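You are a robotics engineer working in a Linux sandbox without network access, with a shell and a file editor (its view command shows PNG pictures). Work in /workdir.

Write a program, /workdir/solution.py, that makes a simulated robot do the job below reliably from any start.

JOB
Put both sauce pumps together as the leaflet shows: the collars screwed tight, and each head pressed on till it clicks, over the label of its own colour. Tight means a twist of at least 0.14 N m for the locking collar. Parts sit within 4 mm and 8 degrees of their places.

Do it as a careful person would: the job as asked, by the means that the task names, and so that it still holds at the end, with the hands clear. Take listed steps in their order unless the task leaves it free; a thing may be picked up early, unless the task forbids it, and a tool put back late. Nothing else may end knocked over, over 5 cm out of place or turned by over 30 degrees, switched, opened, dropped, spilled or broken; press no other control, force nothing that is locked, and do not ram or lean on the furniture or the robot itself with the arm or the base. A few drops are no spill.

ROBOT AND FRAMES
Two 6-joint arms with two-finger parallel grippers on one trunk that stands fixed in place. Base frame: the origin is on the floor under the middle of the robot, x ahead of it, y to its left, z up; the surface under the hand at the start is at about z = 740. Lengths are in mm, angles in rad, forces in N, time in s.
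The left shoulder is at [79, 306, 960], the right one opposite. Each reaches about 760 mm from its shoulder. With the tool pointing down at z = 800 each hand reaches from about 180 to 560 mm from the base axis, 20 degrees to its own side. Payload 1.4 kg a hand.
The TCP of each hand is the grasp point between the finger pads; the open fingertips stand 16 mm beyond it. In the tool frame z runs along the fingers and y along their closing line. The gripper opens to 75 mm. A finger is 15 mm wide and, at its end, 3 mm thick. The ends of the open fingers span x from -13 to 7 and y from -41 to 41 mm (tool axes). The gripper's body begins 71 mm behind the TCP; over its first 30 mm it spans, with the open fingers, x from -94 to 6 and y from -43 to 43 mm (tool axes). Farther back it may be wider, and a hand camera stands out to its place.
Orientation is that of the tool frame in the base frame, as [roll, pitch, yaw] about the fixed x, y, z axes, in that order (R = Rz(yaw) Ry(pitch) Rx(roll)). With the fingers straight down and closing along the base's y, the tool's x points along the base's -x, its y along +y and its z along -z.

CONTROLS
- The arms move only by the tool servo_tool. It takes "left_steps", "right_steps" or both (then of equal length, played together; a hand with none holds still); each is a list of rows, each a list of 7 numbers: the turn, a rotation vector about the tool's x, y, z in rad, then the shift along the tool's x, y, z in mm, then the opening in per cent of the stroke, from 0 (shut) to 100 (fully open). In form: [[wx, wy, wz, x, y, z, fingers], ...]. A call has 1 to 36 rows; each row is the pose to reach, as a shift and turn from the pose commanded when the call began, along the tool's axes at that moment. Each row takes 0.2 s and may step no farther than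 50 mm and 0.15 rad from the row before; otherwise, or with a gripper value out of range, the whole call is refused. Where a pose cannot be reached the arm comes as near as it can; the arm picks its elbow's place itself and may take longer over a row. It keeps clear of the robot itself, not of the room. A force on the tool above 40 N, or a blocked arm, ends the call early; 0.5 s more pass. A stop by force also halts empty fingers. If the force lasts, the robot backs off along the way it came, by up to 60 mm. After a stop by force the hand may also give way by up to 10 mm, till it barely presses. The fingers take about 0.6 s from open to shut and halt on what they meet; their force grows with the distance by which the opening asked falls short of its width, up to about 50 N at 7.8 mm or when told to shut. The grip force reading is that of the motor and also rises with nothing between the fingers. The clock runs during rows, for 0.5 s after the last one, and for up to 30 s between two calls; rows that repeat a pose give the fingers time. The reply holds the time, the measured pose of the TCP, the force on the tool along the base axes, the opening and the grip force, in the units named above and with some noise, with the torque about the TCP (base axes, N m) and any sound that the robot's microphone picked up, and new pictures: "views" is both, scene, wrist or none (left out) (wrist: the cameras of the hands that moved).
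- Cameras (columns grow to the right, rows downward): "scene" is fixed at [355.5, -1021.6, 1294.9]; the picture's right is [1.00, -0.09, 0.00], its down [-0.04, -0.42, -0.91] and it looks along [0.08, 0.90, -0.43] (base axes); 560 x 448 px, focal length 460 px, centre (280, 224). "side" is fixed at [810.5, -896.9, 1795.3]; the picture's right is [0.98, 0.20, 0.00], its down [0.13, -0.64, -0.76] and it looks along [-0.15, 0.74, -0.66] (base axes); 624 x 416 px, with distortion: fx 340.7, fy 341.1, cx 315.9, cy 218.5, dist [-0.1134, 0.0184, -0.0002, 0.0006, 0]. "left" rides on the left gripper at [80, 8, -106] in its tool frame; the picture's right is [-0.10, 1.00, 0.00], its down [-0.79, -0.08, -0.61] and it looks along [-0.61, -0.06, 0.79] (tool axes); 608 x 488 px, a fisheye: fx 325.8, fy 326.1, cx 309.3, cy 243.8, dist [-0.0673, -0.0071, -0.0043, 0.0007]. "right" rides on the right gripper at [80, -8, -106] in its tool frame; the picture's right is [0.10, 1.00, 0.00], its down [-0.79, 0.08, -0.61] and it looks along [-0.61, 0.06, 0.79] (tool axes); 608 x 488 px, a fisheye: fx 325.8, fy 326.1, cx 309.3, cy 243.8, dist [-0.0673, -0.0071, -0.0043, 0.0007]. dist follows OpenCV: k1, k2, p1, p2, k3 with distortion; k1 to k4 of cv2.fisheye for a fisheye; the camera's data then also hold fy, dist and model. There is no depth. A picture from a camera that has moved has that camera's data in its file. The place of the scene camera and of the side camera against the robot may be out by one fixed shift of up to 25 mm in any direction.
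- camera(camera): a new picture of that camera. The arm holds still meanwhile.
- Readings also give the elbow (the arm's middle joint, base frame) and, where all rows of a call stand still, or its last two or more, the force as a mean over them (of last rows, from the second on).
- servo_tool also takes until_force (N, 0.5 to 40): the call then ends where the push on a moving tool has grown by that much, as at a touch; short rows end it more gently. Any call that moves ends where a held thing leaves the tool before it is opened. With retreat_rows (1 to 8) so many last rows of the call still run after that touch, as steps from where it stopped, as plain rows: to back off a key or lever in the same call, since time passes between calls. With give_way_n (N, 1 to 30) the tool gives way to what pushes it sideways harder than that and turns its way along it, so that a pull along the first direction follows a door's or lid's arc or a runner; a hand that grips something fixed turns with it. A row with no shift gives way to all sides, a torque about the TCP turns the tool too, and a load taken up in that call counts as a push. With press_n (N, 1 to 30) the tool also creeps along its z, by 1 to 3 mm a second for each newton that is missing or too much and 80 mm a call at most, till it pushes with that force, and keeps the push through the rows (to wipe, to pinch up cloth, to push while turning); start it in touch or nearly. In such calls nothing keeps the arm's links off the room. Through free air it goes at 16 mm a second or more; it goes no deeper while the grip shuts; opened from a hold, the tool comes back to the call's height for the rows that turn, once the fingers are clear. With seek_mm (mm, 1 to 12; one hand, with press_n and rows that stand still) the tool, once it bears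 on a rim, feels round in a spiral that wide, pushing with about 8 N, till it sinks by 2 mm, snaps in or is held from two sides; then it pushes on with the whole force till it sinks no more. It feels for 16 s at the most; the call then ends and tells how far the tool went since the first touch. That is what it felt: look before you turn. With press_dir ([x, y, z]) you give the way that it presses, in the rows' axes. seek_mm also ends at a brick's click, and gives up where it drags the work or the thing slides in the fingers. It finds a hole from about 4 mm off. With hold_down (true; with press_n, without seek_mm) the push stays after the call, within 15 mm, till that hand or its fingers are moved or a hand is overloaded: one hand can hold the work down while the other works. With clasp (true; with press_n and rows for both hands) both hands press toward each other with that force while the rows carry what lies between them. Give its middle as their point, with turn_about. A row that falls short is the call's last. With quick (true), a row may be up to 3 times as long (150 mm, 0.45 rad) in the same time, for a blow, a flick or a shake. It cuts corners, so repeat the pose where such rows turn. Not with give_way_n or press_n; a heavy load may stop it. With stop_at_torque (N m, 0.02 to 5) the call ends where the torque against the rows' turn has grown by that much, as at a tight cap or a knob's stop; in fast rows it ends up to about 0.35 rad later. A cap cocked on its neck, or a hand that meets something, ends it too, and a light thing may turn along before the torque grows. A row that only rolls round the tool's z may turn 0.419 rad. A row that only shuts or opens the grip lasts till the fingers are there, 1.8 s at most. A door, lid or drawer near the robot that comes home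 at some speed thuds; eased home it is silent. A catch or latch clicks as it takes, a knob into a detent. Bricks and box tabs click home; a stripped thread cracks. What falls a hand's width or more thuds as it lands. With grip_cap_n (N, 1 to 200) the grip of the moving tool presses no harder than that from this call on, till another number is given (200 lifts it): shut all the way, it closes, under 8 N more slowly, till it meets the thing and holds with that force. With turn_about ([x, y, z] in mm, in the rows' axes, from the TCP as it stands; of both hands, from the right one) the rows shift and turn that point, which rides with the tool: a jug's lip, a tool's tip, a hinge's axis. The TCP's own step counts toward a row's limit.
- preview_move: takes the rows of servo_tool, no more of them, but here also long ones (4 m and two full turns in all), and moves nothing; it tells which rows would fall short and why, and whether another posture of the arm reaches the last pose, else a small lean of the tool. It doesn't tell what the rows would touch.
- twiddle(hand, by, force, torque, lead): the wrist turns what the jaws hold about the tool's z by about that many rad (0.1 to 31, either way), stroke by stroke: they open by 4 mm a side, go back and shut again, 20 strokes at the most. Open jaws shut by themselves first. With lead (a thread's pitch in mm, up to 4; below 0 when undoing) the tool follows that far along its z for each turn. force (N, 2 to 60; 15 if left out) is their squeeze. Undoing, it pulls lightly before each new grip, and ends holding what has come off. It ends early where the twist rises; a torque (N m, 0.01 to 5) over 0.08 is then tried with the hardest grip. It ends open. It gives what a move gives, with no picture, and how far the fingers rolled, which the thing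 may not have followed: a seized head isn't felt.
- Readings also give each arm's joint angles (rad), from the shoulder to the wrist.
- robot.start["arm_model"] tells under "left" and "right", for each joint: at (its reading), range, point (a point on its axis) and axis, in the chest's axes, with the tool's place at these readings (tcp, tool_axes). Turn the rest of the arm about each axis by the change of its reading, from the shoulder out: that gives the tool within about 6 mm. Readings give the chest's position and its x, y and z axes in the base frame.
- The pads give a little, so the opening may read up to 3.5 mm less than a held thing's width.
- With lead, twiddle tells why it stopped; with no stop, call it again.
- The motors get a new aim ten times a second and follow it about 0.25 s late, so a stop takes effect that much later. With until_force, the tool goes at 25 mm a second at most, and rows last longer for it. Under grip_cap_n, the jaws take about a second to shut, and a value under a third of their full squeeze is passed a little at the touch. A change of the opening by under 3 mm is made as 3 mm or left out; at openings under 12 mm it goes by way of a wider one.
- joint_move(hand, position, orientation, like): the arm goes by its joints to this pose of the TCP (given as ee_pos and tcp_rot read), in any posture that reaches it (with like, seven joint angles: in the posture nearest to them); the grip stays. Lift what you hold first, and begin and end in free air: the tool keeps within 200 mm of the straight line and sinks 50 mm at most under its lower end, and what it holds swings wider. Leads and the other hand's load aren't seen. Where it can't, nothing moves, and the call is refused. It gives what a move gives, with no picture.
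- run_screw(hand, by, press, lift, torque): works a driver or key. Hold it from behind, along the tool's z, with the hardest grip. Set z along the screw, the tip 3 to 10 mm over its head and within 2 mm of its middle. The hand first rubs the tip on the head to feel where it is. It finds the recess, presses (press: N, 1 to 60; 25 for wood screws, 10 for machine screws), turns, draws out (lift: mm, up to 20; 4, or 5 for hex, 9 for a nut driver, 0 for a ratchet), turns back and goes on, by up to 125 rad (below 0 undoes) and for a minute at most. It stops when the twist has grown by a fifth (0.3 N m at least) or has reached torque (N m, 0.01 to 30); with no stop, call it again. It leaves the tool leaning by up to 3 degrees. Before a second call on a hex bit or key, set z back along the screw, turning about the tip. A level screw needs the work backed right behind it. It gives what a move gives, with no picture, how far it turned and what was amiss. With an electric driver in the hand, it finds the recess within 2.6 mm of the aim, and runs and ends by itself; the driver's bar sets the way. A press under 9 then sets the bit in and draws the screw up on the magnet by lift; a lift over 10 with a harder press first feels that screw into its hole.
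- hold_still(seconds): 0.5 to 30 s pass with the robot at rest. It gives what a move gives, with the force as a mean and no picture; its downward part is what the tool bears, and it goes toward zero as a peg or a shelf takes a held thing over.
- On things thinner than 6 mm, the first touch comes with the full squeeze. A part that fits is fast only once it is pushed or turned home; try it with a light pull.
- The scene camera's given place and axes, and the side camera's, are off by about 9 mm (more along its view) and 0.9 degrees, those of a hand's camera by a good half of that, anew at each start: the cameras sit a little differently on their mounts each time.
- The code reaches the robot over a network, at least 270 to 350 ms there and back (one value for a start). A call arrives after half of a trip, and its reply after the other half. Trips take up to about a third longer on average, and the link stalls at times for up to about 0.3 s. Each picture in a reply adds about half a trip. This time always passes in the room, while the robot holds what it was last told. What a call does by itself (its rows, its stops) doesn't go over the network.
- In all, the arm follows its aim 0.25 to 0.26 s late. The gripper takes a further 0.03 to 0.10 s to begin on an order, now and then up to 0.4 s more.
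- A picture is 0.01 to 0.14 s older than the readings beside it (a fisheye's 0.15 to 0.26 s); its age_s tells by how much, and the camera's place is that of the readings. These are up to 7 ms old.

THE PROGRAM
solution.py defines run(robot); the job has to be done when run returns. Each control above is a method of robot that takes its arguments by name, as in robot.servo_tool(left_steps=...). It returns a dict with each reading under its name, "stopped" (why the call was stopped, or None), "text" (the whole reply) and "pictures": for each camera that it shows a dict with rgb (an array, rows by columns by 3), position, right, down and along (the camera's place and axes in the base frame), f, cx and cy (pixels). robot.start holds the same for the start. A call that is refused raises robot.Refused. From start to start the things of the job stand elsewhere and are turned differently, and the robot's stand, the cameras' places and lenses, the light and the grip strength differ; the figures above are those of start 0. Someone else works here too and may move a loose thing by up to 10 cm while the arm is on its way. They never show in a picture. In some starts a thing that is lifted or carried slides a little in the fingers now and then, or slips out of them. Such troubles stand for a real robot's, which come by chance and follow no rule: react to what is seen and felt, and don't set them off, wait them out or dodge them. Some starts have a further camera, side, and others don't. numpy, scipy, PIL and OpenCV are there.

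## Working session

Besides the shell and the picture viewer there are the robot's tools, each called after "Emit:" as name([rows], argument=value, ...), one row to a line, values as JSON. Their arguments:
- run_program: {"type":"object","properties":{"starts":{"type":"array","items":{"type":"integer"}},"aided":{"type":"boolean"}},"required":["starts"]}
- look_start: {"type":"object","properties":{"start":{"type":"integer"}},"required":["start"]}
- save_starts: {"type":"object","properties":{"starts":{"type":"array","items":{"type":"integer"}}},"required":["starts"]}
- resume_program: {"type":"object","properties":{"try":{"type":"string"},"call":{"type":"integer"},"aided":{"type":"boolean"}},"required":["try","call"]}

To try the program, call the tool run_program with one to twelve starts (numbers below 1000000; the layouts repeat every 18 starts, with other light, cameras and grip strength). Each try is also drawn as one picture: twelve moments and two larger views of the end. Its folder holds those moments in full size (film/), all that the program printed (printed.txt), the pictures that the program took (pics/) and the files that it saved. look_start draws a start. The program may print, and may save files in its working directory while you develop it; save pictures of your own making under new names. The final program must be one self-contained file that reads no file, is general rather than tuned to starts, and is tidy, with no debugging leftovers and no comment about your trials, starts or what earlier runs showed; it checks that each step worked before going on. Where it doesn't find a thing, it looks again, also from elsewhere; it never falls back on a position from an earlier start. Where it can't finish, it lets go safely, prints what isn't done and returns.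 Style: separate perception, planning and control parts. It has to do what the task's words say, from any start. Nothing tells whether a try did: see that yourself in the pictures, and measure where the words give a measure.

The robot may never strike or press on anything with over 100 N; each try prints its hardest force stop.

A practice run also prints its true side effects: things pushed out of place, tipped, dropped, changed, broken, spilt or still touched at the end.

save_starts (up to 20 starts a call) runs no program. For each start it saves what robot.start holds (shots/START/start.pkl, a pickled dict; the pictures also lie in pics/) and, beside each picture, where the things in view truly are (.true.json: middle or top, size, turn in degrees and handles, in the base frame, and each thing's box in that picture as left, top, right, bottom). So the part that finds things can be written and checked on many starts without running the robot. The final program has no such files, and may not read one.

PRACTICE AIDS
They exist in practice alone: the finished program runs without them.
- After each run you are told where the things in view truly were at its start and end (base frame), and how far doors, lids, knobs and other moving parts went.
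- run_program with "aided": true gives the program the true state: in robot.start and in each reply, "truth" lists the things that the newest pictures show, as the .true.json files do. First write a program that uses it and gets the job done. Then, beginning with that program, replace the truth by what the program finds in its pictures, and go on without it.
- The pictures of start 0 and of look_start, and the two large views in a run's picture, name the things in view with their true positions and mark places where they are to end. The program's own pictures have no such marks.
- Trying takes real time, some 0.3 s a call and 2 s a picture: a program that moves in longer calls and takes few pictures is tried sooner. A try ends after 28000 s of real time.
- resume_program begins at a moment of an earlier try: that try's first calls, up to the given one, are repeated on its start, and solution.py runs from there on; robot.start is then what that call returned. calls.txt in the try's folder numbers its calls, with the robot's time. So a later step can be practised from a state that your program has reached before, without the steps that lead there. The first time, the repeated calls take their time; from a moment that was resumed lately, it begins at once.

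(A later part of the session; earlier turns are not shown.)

```bash
cd /workdir; cut -c1-230 runs/044_start206/log.txt | grep -v "bearings\|truth\| at " | head -90
```

```text
   0 CHECKPOINT start rss 109 t None wall 0 cpu 0
  36   finds stand yellow head 16 views [ 267 -249  758]/t0:0.84 [ 632 -103  754]/t0:0.19 [285 294 758]/t0:0.17
  36   finds stand red head 16 views [285 294 758]/t0:0.88 [ 282 -518  754]/t0:0.26 [ 625 -138  754]/t0:0.21
  36   finds stand jar 16 views [430 430 796]/t0:0.83 [ 438 -349  796]/t0:0.72 [ 426 -536  792]/t0:0.36
  36   finds stand lid 16 views [282 396 754]/t0:0.81 [ 287 -349  754]/t0:0.80 [292 413 754]/t0:0.43
  36   finds stand barrel 16 views [ 398 -440  795]/t0:0.69 [462 353 799]/t0:0.56 [ 296 -529  795]/t0:0.32
  39   look l 
  39   finds stand collar 17 views [350 257 752]/t0:0.89 [ 322 -198  752]/t0:0.88 [445 275 752]/t0:0.33
  39   finds stand piston 17 views [369 331 788]/t0:0.73 [ 359 -264  788]/t0:0.25 [ 372 -506  784]/t0:0.23
  39   finds toppl piston 17 views [ 632 -113  751]/t90:0.32 [ 346 -269  789]/t20:0.20
  39   finds stand spring 17 views [439 272 774]/t0:0.83 [ 411 -193  774]/t0:0.79 [ 293 -518  770]/t0:0.38
  42   look l 
  45   look r 
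  45   finds stand piston 19 views [ 373 -506  784]/t0:0.30 [ 359 -264  788]/t0:0.29 [ 287 -509  784]/t0:0.17
  45   finds toppl piston 19 views [ 632 -113  751]/t90:0.32 [ 347 -271  789]/t19:0.21
  47   look r 
  49   look r 
  49   finds stand piston 21 views [ 357 -266  788]/t0:0.37 [ 372 -505  784]/t0:0.28 [ 302 -542  784]/t0:0.00
  49   finds toppl piston 21 views [ 357 -266  788]/t1:0.34 [ 631 -113  752]/t90:0.32 [697  95 759]/t102:0.25
  51   look r 
  54   look l 
  56   look l 
  59   look r 
  62   look l 
  65   look r 
  68   look l 
  70   look l 
  73   look r 
  76   look r 
  76   finds stand piston 31 views [ 357 -266  788]/t0:0.40 [ 372 -506  784]/t0:0.27 [688  92 784]/t0:0.16
  76   finds toppl piston 31 views [ 355 -266  792]/t1:0.41 [ 634 -124  751]/t99:0.32
  76 >>> Snag: the piston was not found
  76 CHECKPOINT snag rss 282 t 329.1 wall 618 cpu 105
  77   finds stand piston 31 views [ 357 -266  788]/t0:0.40 [ 372 -506  784]/t0:0.27 [688  92 784]/t0:0.16
  77   finds toppl piston 31 views [ 355 -266  792]/t1:0.41 [ 635 -117  747]/t97:0.27
  77   finds stand piston 31 views [ 357 -266  788]/t0:0.40 [ 372 -506  784]/t0:0.27 [688  92 784]/t0:0.16
  77   finds toppl piston 31 views [ 355 -266  792]/t1:0.41 [ 635 -117  747]/t97:0.27
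  77   finds stand piston 31 views [ 357 -266  788]/t0:0.40 [ 372 -506  784]/t0:0.26 [687  92 784]/t0:0.15
  77   finds toppl piston 31 views [ 355 -266  792]/t1:0.41 [ 634 -119  748]/t97:0.31
  79   look r lid:0.39/104
  82   look l 
  82   finds stand piston 33 views [ 357 -266  788]/t0:0.40 [ 372 -506  784]/t0:0.26 [687  92 784]/t0:0.15
  82   finds toppl piston 33 views [ 355 -266  792]/t1:0.41 [ 634 -119  748]/t97:0.31
  82 >>> Snag: the piston was not found
  82 CHECKPOINT snag rss 288 t 399.2 wall 748 cpu 162
  84   finds stand piston 33 views [ 357 -266  788]/t0:0.40 [688  91 784]/t0:0.18 [676  66 784]/t0:0.16
  84   finds toppl piston 33 views [ 355 -266  792]/t1:0.41 [ 634 -124  751]/t99:0.31
  84   finds stand piston 33 views [ 357 -266  788]/t0:0.40 [688  91 784]/t0:0.18 [676  66 784]/t0:0.16
  84   finds toppl piston 33 views [ 355 -266  792]/t1:0.41 [ 634 -124  751]/t99:0.31
  84   finds stand piston 33 views [ 357 -266  788]/t0:0.40 [ 372 -506  784]/t0:0.28 [688  92 784]/t0:0.17
  84   finds toppl piston 33 views [ 355 -266  792]/t1:0.41 [ 629 -118  753]/t86:0.30
  84   finds stand piston 33 views [ 357 -266  788]/t0:0.40 [ 372 -506  784]/t0:0.28 [688  92 784]/t0:0.17
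  84   finds toppl piston 33 views [ 355 -266  792]/t1:0.41 [ 629 -118  753]/t86:0.30
  84 >>> Snag: the piston was not found
  84 CHECKPOINT snag rss 288 t 421.6 wall 834 cpu 220
  84   finds stand piston 33 views [ 357 -266  788]/t0:0.40 [688  91 784]/t0:0.18 [676  66 784]/t0:0.16
  84   finds toppl piston 33 views [ 355 -266  792]/t1:0.41 [ 634 -124  751]/t99:0.31
  84   finds stand piston 33 views [ 357 -266  788]/t0:0.40 [688  91 784]/t0:0.18 [676  66 784]/t0:0.16
  84   finds toppl piston 33 views [ 355 -266  792]/t1:0.41 [ 634 -124  751]/t99:0.31
  84   finds stand piston 33 views [ 357 -266  788]/t0:0.40 [ 372 -506  784]/t0:0.28 [688  92 784]/t0:0.17
  84   finds toppl piston 33 views [ 355 -266  792]/t1:0.41 [ 629 -118  753]/t86:0.30
  84   finds stand piston 33 views [ 357 -266  788]/t0:0.40 [ 372 -506  784]/t0:0.28 [688  92 784]/t0:0.17
  84   finds toppl piston 33 views [ 355 -266  792]/t1:0.41 [ 629 -118  753]/t86:0.30
  84 >>> Snag: the piston was not found
  84 CHECKPOINT snag rss 288 t 421.6 wall 916 cpu 279
  84   finds stand piston 33 views [ 357 -266  788]/t0:0.40 [688  91 784]/t0:0.18 [676  66 784]/t0:0.16
  84   finds toppl piston 33 views [ 355 -266  792]/t1:0.41 [ 634 -124  751]/t99:0.31
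  84   finds stand piston 33 views [ 357 -266  788]/t0:0.40 [688  91 784]/t0:0.18 [676  66 784]/t0:0.16
  84   finds toppl piston 33 views [ 355 -266  792]/t1:0.41 [ 634 -124  751]/t99:0.31
  84   finds stand piston 33 views [ 357 -266  788]/t0:0.40 [ 372 -506  784]/t0:0.28 [688  92 784]/t0:0.17
  84   finds toppl piston 33 views [ 355 -266  792]/t1:0.41 [ 629 -118  753]/t86:0.30
  84   finds stand piston 33 views [ 357 -266  788]/t0:0.40 [ 372 -506  784]/t0:0.28 [688  92 784]/t0:0.17
  84   finds toppl piston 33 views [ 355 -266  792]/t1:0.41 [ 629 -118  753]/t86:0.30
  84 >>> Snag: the piston was not found
  84 CHECKPOINT snag rss 288 t 421.6 wall 993 cpu 337
  84   finds stand piston 33 views [ 357 -266  788]/t0:0.40 [688  91 784]/t0:0.18 [676  66 784]/t0:0.16
  84   finds toppl piston 33 views [ 355 -266  792]/t1:0.41 [ 634 -124  751]/t99:0.31
  84   finds stand piston 33 views [ 357 -266  788]/t0:0.40 [688  91 784]/t0:0.18 [676  66 784]/t0:0.16
  84   finds toppl piston 33 views [ 355 -266  792]/t1:0.41 [ 634 -124  751]/t99:0.31
  84   finds stand piston 33 views [ 357 -266  788]/t0:0.40 [ 372 -506  784]/t0:0.28 [688  92 784]/t0:0.17
  84   finds toppl piston 33 views [ 355 -266  792]/t1:0.41 [ 629 -118  753]/t86:0.30
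  84   finds stand piston 33 views [ 357 -266  788]/t0:0.40 [ 372 -506  784]/t0:0.28 [688  92 784]/t0:0.17
  84   finds toppl piston 33 views [ 355 -266  792]/t1:0.41 [ 629 -118  753]/t86:0.30
  84 >>> Snag: the piston was not found
  84 CHECKPOINT snag rss 289 t 421.6 wall 1066 cpu 393
  84   finds stand piston 33 views [ 357 -266  788]/t0:0.40 [688  91 784]/t0:0.18 [676  66 784]/t0:0.16
  84   finds toppl piston 33 views [ 355 -266  792]/t1:0.41 [ 634 -124  751]/t99:0.31
  84   finds stand piston 33 views [ 357 -266  788]/t0:0.40 [688  91 784]/t0:0.18 [676  66 784]/t0:0.16
  84   finds toppl piston 33 views [ 355 -266  792]/t1:0.41 [ 634 -124  751]/t99:0.31
  84   finds stand piston 33 views [ 357 -266  788]/t0:0.40 [ 372 -506  784]/t0:0.28 [688  92 784]/t0:0.17
```

View /workdir/runs/044_start206/film.png

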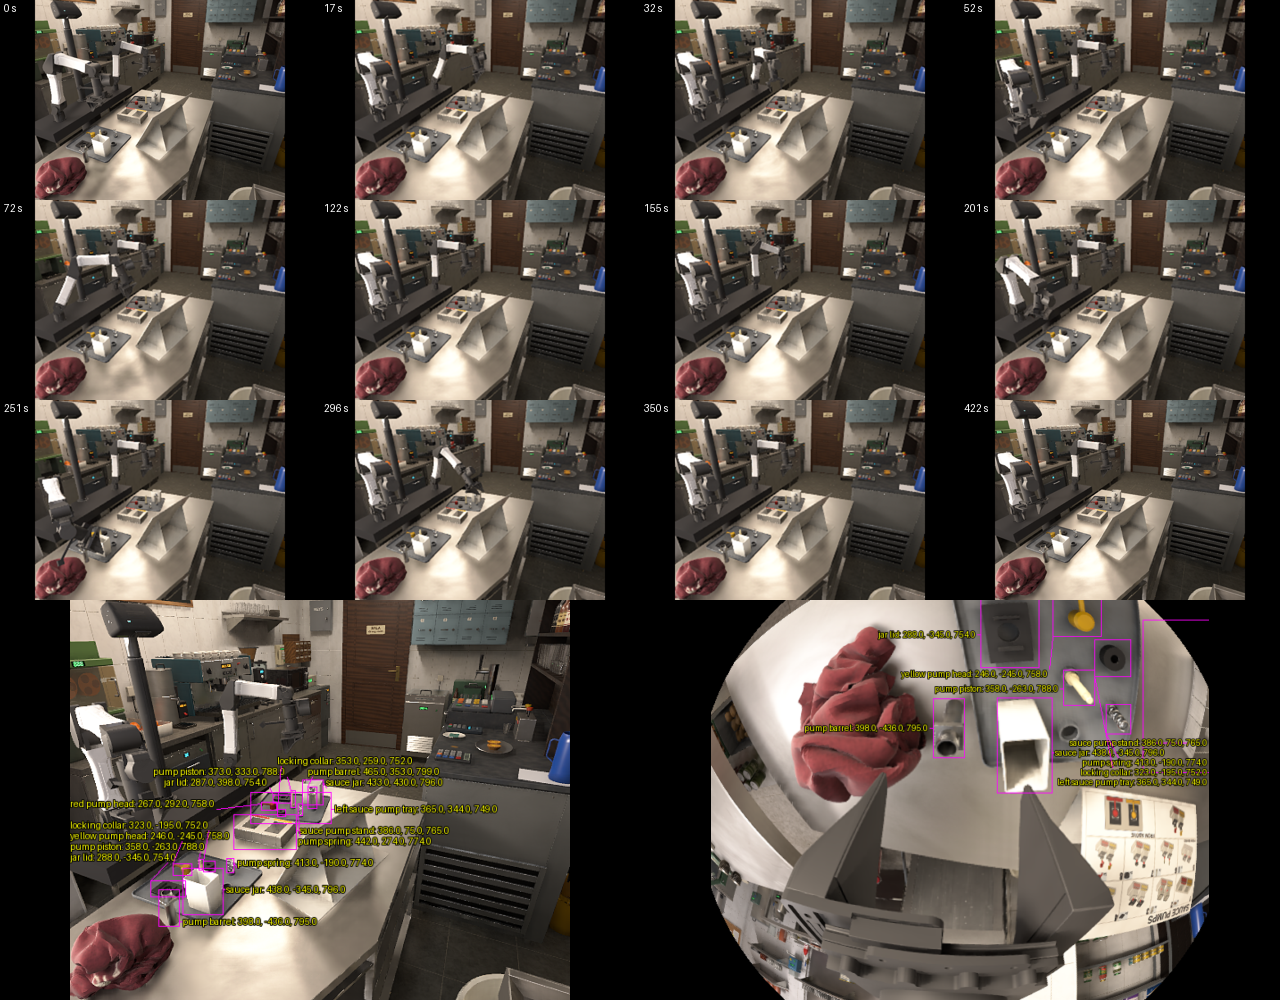

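```bash
cd /workdir; ls; ls src dev | head -120; wc -l src/*.py; cat dev/build.sh
```

```text
dev
pics
runs
shots
solution.py
src
start0
v
dev:
ba.pkl
baH.pkl
base.py
build.sh
cam.py
ck.py
dims.py
dips.py
ed.py
fing.pkl
kin.py
lg.sh
lib.py
lib2.py
lib3.py
models.py
mos.py
old
plot.py
rect.py
rel.pkl
solution_043.py
src_037
src_038
src_042
src_043
src_ok036
src_old1
st.py
t1.py
t10.py
t11.py
t12.py
t13.py
t14.py
t15.py
t16.py
t17.py
t18.py
t19.py
t2.py
t20.py
t21.py
t22.py
t23.py
t24.py
t25.py
t26.py
t27.py
t28.py
t29.py
t3.py
t30.py
t31.py
t32.py
t33.py
t34.py
t35.py
t36.py
t37.py
t38.py
t39.py
t4.py
t40.py
t41.py
t42.py
t43.py
t44.py
t45.py
t46.py
t5.py
t6.py
t7.py
t8.py
t9.py
top100.pkl
top101.pkl
top103.pkl
top104.pkl
truth.py
views0.pkl
views1.pkl
vw.py
x_a.py
x_cal.py
x_creep.py
x_drop.py
x_fault.py
x_harness.py
x_res.py
x_survey.py

src:
a_geometry.py
b_arm.py
c_shapes.py
d_view.py
e_scene.py
f_finder.py
g_plan.py
h_grips.py
i_hand.py
j_eyes.py
k_fitter.py
k_screwer.py
l_job.py
   182 src/a_geometry.py
   121 src/b_arm.py
   256 src/c_shapes.py
   228 src/d_view.py
   317 src/e_scene.py
   302 src/f_finder.py
   182 src/g_plan.py
   343 src/h_grips.py
   239 src/i_hand.py
   159 src/j_eyes.py
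   264 src/k_fitter.py
    83 src/k_screwer.py
    86 src/l_job.py
  2762 total
#!/bin/bash
# usage: build.sh [extra files appended]
cd /workdir; cat src/*.py "$@" > solution.py; python -c "import ast;ast.parse(open('solution.py').read())" && wc -l solution.py
```

```bash
cd /workdir; cat src/f_finder.py
```

```text
# ======================================================================
# Perception: finding things whose place is not known
# ======================================================================

WORK_AREA = np.array([(150.0, -720.0), (760.0, 800.0)])
STANDING = np.eye(4)


def lying(kind, height, slope=0.0, roll=0.0):
    """How a part rests on its side, with the middle of its foot so high and its axis rising by a slope."""
    return pose((-kind.height / 2, 0, height), rotation(EY * (np.pi / 2 - slope)) @ rotation(EZ * roll))


def upside_down(kind):
    return pose(EZ * kind.height, rotation(EY * np.pi))


TOPPLED = {JAR: [lying(JAR, 43, 0, np.pi / 2), lying(JAR, 29)], LID: [upside_down(LID)], BARREL: [lying(BARREL, 13, 0.062)],
           SPRING: [lying(SPRING, 8.8)], PISTON: [lying(PISTON, 11.1, -0.066)], COLLAR: [lying(COLLAR, 18.9)]}


def propped(kind, place, slope):
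    """The pose of a lying part with one end raised to such a slope."""
    tipped = swing(np.cross(place[:3, 2], EZ), apply(place, EZ * kind.height / 2), slope) @ place
    return shifted(tipped, EZ * 0.4 * kind.height * abs(slope))


def has_toppled(place):
    return tilt_of(place) > 0.2


def worth_of_sight(sight):
    """How much a camera tells of a point, from the vector to it: more from near and from above."""
    distance = np.linalg.norm(sight, axis=-1)
    return np.clip(sight[..., 2] / distance * 5 - 2.3, 0, 1) * np.minimum(1, 300 / distance) ** 2


def sight_of(views, points):
    """How well some views together show each point."""
    return sum((view.in_frame(view.project(points), 40) * ~view.cover.hides(view.camera[:3, 3], points, 10)
                * worth_of_sight(view.camera[:3, 3] - points) for view in views), np.zeros(len(points)))


class FloorPlan:
    """Views laid onto level planes, where a thing's level edges show in their true size and place."""

    def __init__(self, views, area=WORK_AREA, cell=1.5):
        self.views, self.cell, self.low = views, cell, area[0]
        self.size = np.ceil((area[1] - area[0]) / cell / 8).astype(int) * 8
        self.clear = [self._clear_pixels(view) for view in views]

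    @staticmethod
    def _clear_pixels(view):
        """Where the picture shows more than the robot's own gripper, at every fourth pixel."""
        pixels = np.dstack(np.meshgrid(*(np.arange(0.0, size, 4) for size in view.size)))
        eye = view.camera[:3, 3]
        hidden = view.cover.hides(eye, eye + 260 * view.rays(pixels.reshape(-1, 2)), 4).reshape(pixels.shape[:2])
        return (view.in_frame(pixels) & ~hidden).astype(np.float32)

    def place_of(self, rows, columns):
        return self.low + self.cell * np.stack([columns, rows], -1)

    def layers(self, z):
        """For each view: the window of the plan that it shows at that height, its pixels there, and their weight."""
        columns, rows = np.meshgrid(*(np.arange(3.5, size, 8) for size in self.size))
        points = np.dstack([self.place_of(rows, columns), np.full(rows.shape, z)])
        for view, clear in zip(self.views, self.clear):
            pixels = view.project(points)
            weight = view.in_frame(pixels) * worth_of_sight(view.camera[:3, 3] - points)
            if weight.any():
                coarse = ndimage.find_objects((weight > 0).astype(int))[0]
                pixels, weight = (cv2.resize(a[coarse].astype(np.float32), None, fx=8, fy=8) for a in (pixels, weight))
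                window = tuple(slice(8 * part.start, 8 * part.stop) for part in coarse)
                yield view, window, pixels, cv2.erode(weight * interpolate(clear, pixels / 4), np.ones((7, 7)))

    def edges(self, z, cue, border):
        """For each way of the normal, a map of the edges on which the views agree, with a blank border."""
        total = np.zeros((*self.size[::-1], 16), np.float32)
        weights = np.full(self.size[::-1], 0.25, np.float32)
        for view, window, pixels, weight in self.layers(z):
            total[window] += spread_out(oriented_edges(view.sample(pixels), cue)) * weight[..., None]
            weights[window] += weight
        total /= weights[..., None]
        return np.pad(total.astype(np.uint8).transpose(2, 0, 1), ((0, 0), (border, border), (border, border)))

    def likely_places(self, kind, rest, count):
        """The poses at which a thing that rests in this way matches the plan best."""
        points, outs, cues = level_edges(kind.shape, rest)
        sorts = list(zip(np.round(points[:, 2] / 4) * 4 + TABLE + TRAY_FLOOR / 2, cues))
        folds = kind.folds if rest[2, 2] ** 2 > 0.99 else 1
        radius = np.linalg.norm(points[:, :2], axis=1).max() / self.cell
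        maps = {sort: self.edges(*sort, int(radius) + 2) for sort in set(sorts) if sorts.count(sort) > 2}
        best, best_yaws = np.zeros(self.size[::-1], np.uint16), np.zeros(self.size[::-1])
        for yaw in np.arange(0, 2 * np.pi / folds, max(2.5 / radius, 0.05)) if folds else [0]:
            turn, score = rotation(EZ * yaw).T, np.zeros_like(best)
            cells = np.rint((points @ turn)[:, :2] / self.cell).astype(int) + int(radius) + 2
            for sort, (column, row), way in zip(sorts, cells, way_of(outs @ turn)):
                if sort in maps:
                    score += maps[sort][way, row:row + self.size[1], column:column + self.size[0]]
            best_yaws[score > best] = yaw
            best = np.maximum(best, score)
        rows, columns = np.nonzero((best == ndimage.maximum_filter(best, int(16 / self.cell))) & (best > 0))
        order = np.argsort(best[rows, columns])[::-1][:count]
        return [upright(*self.place_of(row, column), TABLE + TRAY_FLOOR / 2, best_yaws[row, column]) @ rest
                for row, column in zip(rows[order], columns[order])]

    def cloth(self):
        """The heap of dull red cloth on the table, as slabs where all views show its colour."""
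        pieces = []
        for z in TABLE + np.arange(12.5, 165, 25):
            votes, weights = (np.zeros(self.size[::-1], np.float32) for _ in range(2))
            for view, window, pixels, weight in self.layers(z):
                red, green, blue, _ = np.moveaxis(view.sample(pixels), -1, 0)
                votes[window] += weight * ((red - green > 0.2) & (green - blue < 0.2))
                weights[window] += weight
            filled = cv2.morphologyEx((votes > 0.8 * weights + 0.05).astype(np.uint8), cv2.MORPH_CLOSE, np.ones((3, 3)))
            filled = cv2.morphologyEx(filled, cv2.MORPH_OPEN, np.ones((int(42 / self.cell) | 1,) * 2))
            filled = cv2.erode(filled, np.ones((int(10 / self.cell) | 1,) * 2))
            tile = int(70 / self.cell)
            for row, column in itertools.product(*(range(0, size, tile) for size in filled.shape)):
                cells = np.argwhere(filled[row:row + tile, column:column + tile])
                if len(cells) > 4 * tile:
                    corners = self.place_of(*(cv2.convexHull(cells.astype(np.int32))[:, 0] + (row, column)).T)
                    pieces.append((Solid([(*c, z + dz) for c in corners for dz in (-12.5, 12.5)], 12.0), np.eye(4)))
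        return Bulk(pieces)


def level_edges(shape, rest, count=90):
    """Points, ways out and cues of the level edges that a resting thing shows from above."""
    found = []
    for k in range(8):
        eye = apply(inverse(rest), 400 * EZ + 200 * rotation(EZ * (k + 0.5) * np.pi / 4)[0])
        rows = shape.seen_from(eye)
        rows = rows[~shape.bulk(np.eye(4)).hides(eye, rows[:, :3], -0.4)]
        points, tangents, outs = apply(rest, rows[:, :3]), rows[:, 3:6] @ rest[:3, :3].T, rows[:, 6:9] @ rest[:3, :3].T
        across = np.cross(tangents, EZ)
        across *= np.where((across * outs).sum(1) < 0, -1, 1)[:, None]
        found.append(np.c_[points, across, rows[:, 9]][np.abs(tangents[:, 2]) < 0.25])
    found = np.vstack(found)
    found = found[np.random.default_rng(0).permutation(len(found))[:count]]
    return found[:, :3], found[:, 3:6], found[:, 6].astype(int)


def nearest_views(views, kind, place, cover):
    """The views nearest to a place that would show a thing's middle there, or its top."""
    middle, top = points = apply(place, np.outer((0.5, 1), EZ * kind.height))
    cover = cover.apart_from(top, 0)
    views = [view for view in views if view.in_frame(view.project(middle), 25)
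             and not (view.cover + cover).hides(view.camera[:3, 3], points, 0).all()]
    return sorted(views, key=lambda view: np.linalg.norm(view.camera[:3, 3] - middle))[:4]


def weigh(views, kind, place, cover, doubt=8.0):
    """Fits a likely place in the nearest views together; gives the pose and how well it fits."""
    views = nearest_views(views, kind, place, cover)
    for covariance in (spread(2.5, 2.5, 0.01, 0.06), spread(0.6, 0.6, 0.003, 0.01), spread(0.3, 0.3, 0.002, 0.005)):
        fits = [fit_shape(view, kind.shape, place, covariance, view.cover + cover) for view in views] + [NO_FIT]
        information = sum(fit.information for fit in fits) + np.linalg.inv(covariance)
        place = nudged(place, np.linalg.solve(information, sum(fit.evidence for fit in fits)))
    return place, joint_quality(fits, doubt)


def home_in(views, kind, place, pivot, cover):
    """Like weigh, for a part that may be tipped and rolled any way about a point so far along its axis."""
    lever, roll = about(-pivot * place[:3, 2]), np.r_[0, 0, 0, 0.3 * place[:3, 2]]
    covariance = lever @ spread(3, 6, 0.13, 0.1) @ lever.T + np.outer(roll, roll)
    for view in nearest_views(views, kind, place, cover) * 2:
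        fit = fit_shape(view, kind.shape, place, covariance, view.cover + cover)
        if fit.quality > GOOD_FIT:
            damping = np.linalg.inv(np.eye(6) + fit.information @ spread(1.5, 1.5, 0.02, 0.02))
            covariance = np.linalg.inv(np.linalg.inv(covariance) + damping @ fit.information)
            place = nudged(place, covariance @ damping @ fit.evidence)
    return weigh(views, kind, place, cover, 20.0)


def sight_stand(scene, views):
    """Finds the stand in one of these views of one arm whose errors are not yet known, and learns from it."""
    best, best_merit = None, 0
    for view in views:
        scene.aim(view)
        for place in FloorPlan([view], cell=4.0).likely_places(STAND, STANDING, 2):
            sight = unit(place[:3, 3] - view.camera[:3, 3])
            covariance = spread(5, 5, 0.05, 0.05) + block_diag(18 ** 2 * np.outer(sight, sight), np.zeros((3, 3)))
            fit = fit_shape(view, STAND.shape, place, covariance, view.cover)
            merit = (fit.quality - 0.45) * fit.extent
            if merit > best_merit:
                best, best_merit = (view, nudged(place, fit.twist)), merit
    if best is None:
        return None
    view, place = best
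    stand = next((thing for thing in scene.things if thing.kind is STAND), None)
    stand = stand or scene.add(STAND, upright(*place[:2, 3], TABLE, yaw_of(place)), spread(50, 0.05, 0.0003, 0.3))
    scene.seen_at(view, stand, place)
    return stand


def trays_of(scene):
    return [thing for thing in scene.things if thing.kind in TRAYS.values()]


def floor_at(scene, point):
    """The height of the tray's floor or the table there."""
    in_tray = any((np.abs(apply(inverse(tray.pose), point)[:2]) < TRAY_HALF).all() for tray in trays_of(scene))
    return TABLE + TRAY_FLOOR * in_tray


def cup_places(scene, kind):
    if kind.name not in CUPS:
        return []
    x, y, _ = CUPS[kind.name]
    return [tray.pose @ pose((x if tray.kind is TRAYS["left"] else -x, y, TRAY_FLOOR)) for tray in trays_of(scene)]


def resting(scene, place, rest=STANDING):
    """The pose nearest to a place in which a thing rests on the floor in that way."""
    foot = place @ inverse(rest)
    return upright(*foot[:2, 3], floor_at(scene, foot[:3, 3]), yaw_of(foot)) @ rest


def find_trays(scene, views, stand):
    for side, kind in TRAYS.items():
        if any(tray.kind is kind for tray in trays_of(scene)):
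            continue
        own = [view for view in views if view.side == side]
        area = WORK_AREA.copy()
        area[SIDES.index(side), 1] = stand.pose[1, 3]
        places = [upright(*place[:2, 3], TABLE, yaw_of(place) + flip) for flip in (0, np.pi)
                  for place in FloorPlan(own, area, 4.0).likely_places(kind, STANDING, 2)]
        place, quality = max((weigh(own, kind, place, stand.bulk()) for place in places), key=lambda found: found[1])
        if quality > GOOD_FIT:
            scene.add(kind, upright(*place[:2, 3], TABLE, yaw_of(place)), spread(4, 0.05, 0.0003, 0.02))


def standing_places(scene, plan, kind, count, hunches=()):
    """Places for upright things of a kind, with how well they fit."""
    cover, known = scene.bulk(), known_places(scene)
    guesses = [resting(scene, place) for place in plan.likely_places(kind, STANDING, 3 * count + 3)] + cup_places(scene, kind)
    weighed = [weigh(plan.views, kind, place, cover) for place in guesses if is_vacant(kind, place, known)]
    return ([(resting(scene, place), quality) for place, quality in best_apart(kind, weighed, known)]
            + [weigh(plan.views, kind, place, cover) for place in hunches])


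def toppled_places(scene, plan, kind):
    """Places for things of a kind that lie, maybe with one end on something, or lean in a cup."""
    cover, known = scene.bulk(), known_places(scene)
    guesses = [(propped(kind, resting(scene, place, rest), slope), kind.height / 2) for rest in TOPPLED.get(kind, [])
               for place in plan.likely_places(kind, rest, 5) for slope in (0, -0.28, 0.28)]
    guesses += [(nudged(place, np.r_[0, 0, 5, 0.4 * rotation(EZ * way)[0]]), 0)
                for place in cup_places(scene, kind) for way in np.arange(6) * np.pi / 3]
    weighed = [home_in(plan.views, kind, place, pivot, cover) for place, pivot in guesses if is_vacant(kind, place, known)]
    return best_apart(kind, [(place, quality) for place, quality in weighed
                             if -5 < kind.shape.bulk(place).lowest() - TABLE < 14], known)


def known_places(scene):
    return [(thing.kind, thing.pose) for thing in scene.things if not (thing.lost or thing in trays_of(scene))]


def is_vacant(kind, place, taken):
    return all(np.linalg.norm((place - other)[:2, 3]) > 15 and kind.shape.bulk(place).gap(sort.shape.bulk(other), 0) > -3
               for sort, other in taken)


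def best_apart(kind, weighed, taken):
    """Of weighed places, those that overlap no better one and nothing that is taken."""
    found = []
    for place, quality in sorted(weighed, key=lambda entry: -entry[1]):
        if is_vacant(kind, place, taken + [(kind, other) for other, _ in found]):
            found.append((place, quality))
    return found


def learn_layout(scene, views):
    """Finds the stand and the trays in the first views of both arms, and with them the arms' errors."""
    stand = None
    for side in SIDES:
        own = [view for view in views if view.side == side]
        for view in own[:2]:
            scene.study_fingers(view)
        stand = sight_stand(scene, own) or stand
        for view in own:
            scene.study(view, scene.things)
    if stand:
        find_trays(scene, views, stand)
        review(scene, views)
    return stand


def review(scene, views):
    """Goes over all views once more, so that each one's camera is placed by all that is known by now."""
    present = scene.stances()
    for view in views:
        scene.study(view, scene.things)
    scene.doubt_again()
    for side in SIDES:
        for view in [view for view in views if view.side == side][:2]:
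            scene.study_fingers(view)
    for view in views:
        scene.study(view, scene.things)
    scene.take_stances(present)
```

```bash
cd /workdir; cat src/j_eyes.py src/l_job.py
```

```text
# ======================================================================
# Control: looking
# ======================================================================

PARTS = {HEADS["yellow"]: 1, HEADS["red"]: 1, JAR: 2, LID: 2, BARREL: 2, COLLAR: 2, PISTON: 2, SPRING: 2}
NO_SIGN, LIKELY_FIT, SURE_FIT = 0.25, 0.42, 0.62
CLEAR_EXTENT = 20.0
FRESH, ASKEW = spread(2.0, 0.3, 0.004, 0.04), spread(2.5, 2.0, 0.03, 0.04)


def spots_round(place, across, along):
    """Nine points over the table, spread so far in the axes of a place."""
    spots = [(x * across, y * along, 60) for x in (-1, 0, 1) for y in (-1, 0, 1)]
    spots = apply(upright(*place[:2, 3], TABLE, yaw_of(place)), spots)
    return spots[spots[:, 0] > WORK_AREA[0, 0]]


class Eyes:
    """Takes the hand cameras to where they are needed and keeps the scene up to date."""

    def __init__(self, scene, hands):
        self.scene, self.hands = scene, hands
        self.stand, self.parts, self.first_views = None, [], []
        self.last_postures = {hand: hand.joints for hand in hands.values()}

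    def look(self, hand, *focus):
        """Learns from a new picture, the things in focus last; gives the view and the fits."""
        view = hand.picture()
        near = [thing for thing in self.scene.things if not thing.holder and not thing.lost
                and np.linalg.norm(thing.middle - view.camera[:3, 3]) < (550 if thing is self.stand else 420)]
        if near and np.abs(hand.joints - self.last_postures[hand]).max() > 0.1:
            self.scene.take_bearings(view, near)
        self.last_postures[hand] = hand.joints
        return view, self.scene.study(view, [thing for thing in near if thing not in focus] + list(focus), focus)

    def inspect(self, hand, thing):
        """Looks at a thing, and makes sure that it and the loose things round it are where they were."""
        gone = [other for other, fit in self.look(hand, thing)[1].items()
                if not (other.fitted or other in trays_of(self.scene))
                and fit.extent > CLEAR_EXTENT and fit.quality < (LIKELY_FIT if other is thing else NO_SIGN)]
        for other in gone:
            self.scene.lose(other)
        if gone:
            raise Snag(f"the {gone[0].kind.name} is not where it was")

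    def sweep(self):
        """Looks over the table with both hands till the stand and the trays are found; notes the cloth and the parts."""
        for sweep in range(3):
            self.withdraw()
            for hand in self.hands.values():
                for joints in survey_postures(hand.arm, sweep):
                    if self.take_post(hand, [joints]):
                        self.first_views.append(hand.picture())
                hand.withdraw()
            self.stand = learn_layout(self.scene, self.first_views)
            if self.stand and len(trays_of(self.scene)) == 2:
                self.scene.clutter = FloorPlan(self.first_views).cloth()
                self.parts = [self.scene.add(kind, STANDING, FRESH) for kind, count in PARTS.items() for _ in range(count)]
                for part in self.parts:
                    self.scene.lose(part)
                return
        self.first_views.clear()
        raise Snag("the stand and the two trays were not all found")

    def survey(self):
        """Finds all that is on the table."""
        if not self.parts:
            self.sweep()
        spots = np.vstack([spots_round(tray.pose, 110, 120) for tray in trays_of(self.scene)])
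        self.search([part for part in self.parts if part.lost], self.first_views, spots)
        review(self.scene, self.first_views)
        self.first_views.clear()

    def withdraw(self):
        """Parks both hands, the higher one first unless the other is in its way."""
        higher, lower = sorted(self.hands.values(), key=lambda hand: -hand.arm.tool[2, 3])
        with contextlib.suppress(OutOfReach):
            higher.withdraw()
        lower.withdraw()
        higher.withdraw()

    def find_again(self, thing, hunches=()):
        self.search([thing], [], spots_round(thing.pose, 90, 90), hunches)
        self.withdraw()

    def search(self, things, views, spots, hunches=()):
        """Looks for lost things with ever more views: at the likely spots first, then all over the table."""
        everywhere = np.vstack([spots_round(thing.pose, 170, 190) for thing in (*trays_of(self.scene), self.stand)])
        for points, enough, most in ((spots, 1.0, 5), (spots, 2.2, 5), (everywhere, 1.0, 10), (everywhere, 2.5, 10)):
            self.fill_in(views, points, enough, most)
            area = np.clip([points[:, :2].min(0) - 200, points[:, :2].max(0) + 200], *WORK_AREA)
            for kind in dict.fromkeys(thing.kind for thing in things):
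                alike, plan = [thing for thing in things if thing.kind is kind], FloorPlan(views[:], area)
                self.take_finds(alike, views, standing_places(self.scene, plan, kind, len(alike), hunches))
                if any(thing.lost for thing in alike):
                    self.take_finds(alike, views, toppled_places(self.scene, plan, kind))
            things = [thing for thing in things if thing.lost]
            if not things:
                return
        raise Snag(f"the {things[0].kind.name} was not found")

    def take_finds(self, alike, views, found):
        """Gives lost things of one kind the places that fit best; doubtful ones get a near look."""
        for place, quality in sorted(found, key=lambda entry: -entry[1]):
            thing = next((thing for thing in alike if thing.lost), None)
            if thing and quality > LIKELY_FIT:
                doubtful = quality < SURE_FIT or has_toppled(place)
                if doubtful:
                    self.fill_in(views, [apply(place, EZ * thing.kind.height / 2)], np.inf, 1)
                self.scene.put(thing, place, ASKEW if has_toppled(place) else FRESH)
                if doubtful and self.scene.fit(views[-1], thing).quality < LIKELY_FIT + 0.04:
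                    self.scene.lose(thing)

    def fill_in(self, views, points, enough, most):
        """Adds views of the points that the views so far show worst, till all are shown well enough."""
        points = np.array(points)
        for _ in range(most):
            shown = sight_of(views, points)
            if not len(points) or shown.min() >= enough:
                break
            point, points = points[shown.argmin()], np.delete(points, shown.argmin(), 0)
            earlier = unit(np.array([view.camera[:3, 3] - point for view in views] + [-EZ]))
            hand = min((hand for hand in self.hands.values() if not hand.load),
                       key=lambda hand: np.linalg.norm(hand.kinematics.base - point))
            hand.partner.withdraw()

            def worth(offsets):
                return worth_of_sight(1.3 * offsets) * (1.3 - (unit(offsets) @ earlier.T).max(1))

            cover = self.scene.bulk().apart_from(point, 15)
            lookouts = Space(self.scene, hand.arm).lookouts(point, hand.opening, worth, 3, cover, 200)
            if self.take_post(hand, lookouts):
                views.append(self.look(hand)[0])

    @staticmethod
    def take_post(hand, lookouts):
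        """Goes to the first of some postures to which there is a route; tells whether there was one."""
        for joints in lookouts:
            try:
                hand.travel(joints)
                return True
            except OutOfReach:
                continue
        return False

    def watch(self, worker, point, subjects, reserved):
        """Brings the other hand's camera to where it sees a point from the side of the working hand's."""
        hand = worker.partner
        own = unit(((worker.arm.tool @ worker.arm.eye)[:3, 3] - point) * (1, 1, 0))

        def worth(offsets):
            level, distance = unit(offsets * (1, 1, 0)), np.linalg.norm(offsets, axis=1)
            return (1.3 - (level @ own) ** 2) / distance * np.exp(-((offsets[:, 2] / distance - 0.4) / 0.55) ** 2)

        cover = worker.arm.bulk() + self.scene.bulk(subjects)
        lookouts = Space(self.scene, hand.arm, reserved=reserved).lookouts(point, hand.opening, worth, 4, cover)
        return hand if self.take_post(hand, lookouts) else None


# ======================================================================
# The job
# ======================================================================

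ATTEMPTS = 8
# Besides the snags that are foreseen, a poor view may upset the numerics.
TROUBLES = (Snag, ArithmeticError, LookupError, ValueError, cv2.error)


class Job:
    """Takes the leaflet's steps in their order; after a snag it finds out how things stand and tries again."""

    def __init__(self, robot):
        self.scene = Scene(robot.start)
        self.hands = {side: Hand(robot, self.scene, side) for side in SIDES}
        self.hands["left"].partner, self.hands["right"].partner = self.hands["right"], self.hands["left"]
        self.eyes = Eyes(self.scene, self.hands)
        self.handler = Handler(self.scene, self.hands, self.eyes)
        self.seats, self.steps = [], []

    def prepare(self):
        self.persist(self.eyes.survey)
        self.seats = plan_seats(self.scene, self.eyes.stand)
        for seat in self.seats:
            self.steps.append(Fitter(self.handler, seat))
            if seat.part.kind is COLLAR:
                self.steps.append(Screwer(self.handler, seat))

    def work(self):
        while self.steps:
            self.persist(self.steps[0].do)
            print("Done:", self.steps.pop(0).name)

    @property
    def seat(self):
        """The seat that is being worked on."""
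        return self.steps[0].seat if self.steps else None

    def persist(self, action):
        for attempt in range(ATTEMPTS):
            try:
                if attempt:
                    self.recover()
                return action()
            except TROUBLES as trouble:
                print("Snag:", trouble)
        raise Snag(f"{ATTEMPTS} attempts were in vain")

    def recover(self):
        """Frees the hands and finds again all that is lost."""
        self.handler.back_off(self.seat)
        self.eyes.withdraw()
        if self.seats and self.eyes.stand.lost:
            fitted = [seat for seat in self.seats if seat.part.fitted]
            for seat in fitted:
                self.scene.lose(seat.part)
            self.eyes.find_again(self.eyes.stand)
            for seat in fitted:
                self.scene.put(seat.part, seat.home, FRESH)
        for seat in self.seats:
            if seat.part.lost:
                self.eyes.find_again(seat.part, seat.halts() if seat is self.seat else ())

    def finish(self):
        """Puts down what is still held, takes the hands away, and tells what is not done."""
        with contextlib.suppress(*TROUBLES):
            if self.steps:
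                self.handler.back_off(self.seat)
        for action in (self.handler.put_aside, self.eyes.withdraw) * 2:
            with contextlib.suppress(*TROUBLES):
                action()
        undone = [step.name for step in self.steps] if self.seats else ["the whole job"]
        print("Not done: " + "; ".join(undone) if undone else "Both pumps are together.")


def run(robot):
    job = Job(robot)
    try:
        job.prepare()
        job.work()
    except TROUBLES as trouble:
        print("Giving up:", trouble)
    finally:
        job.finish()
```

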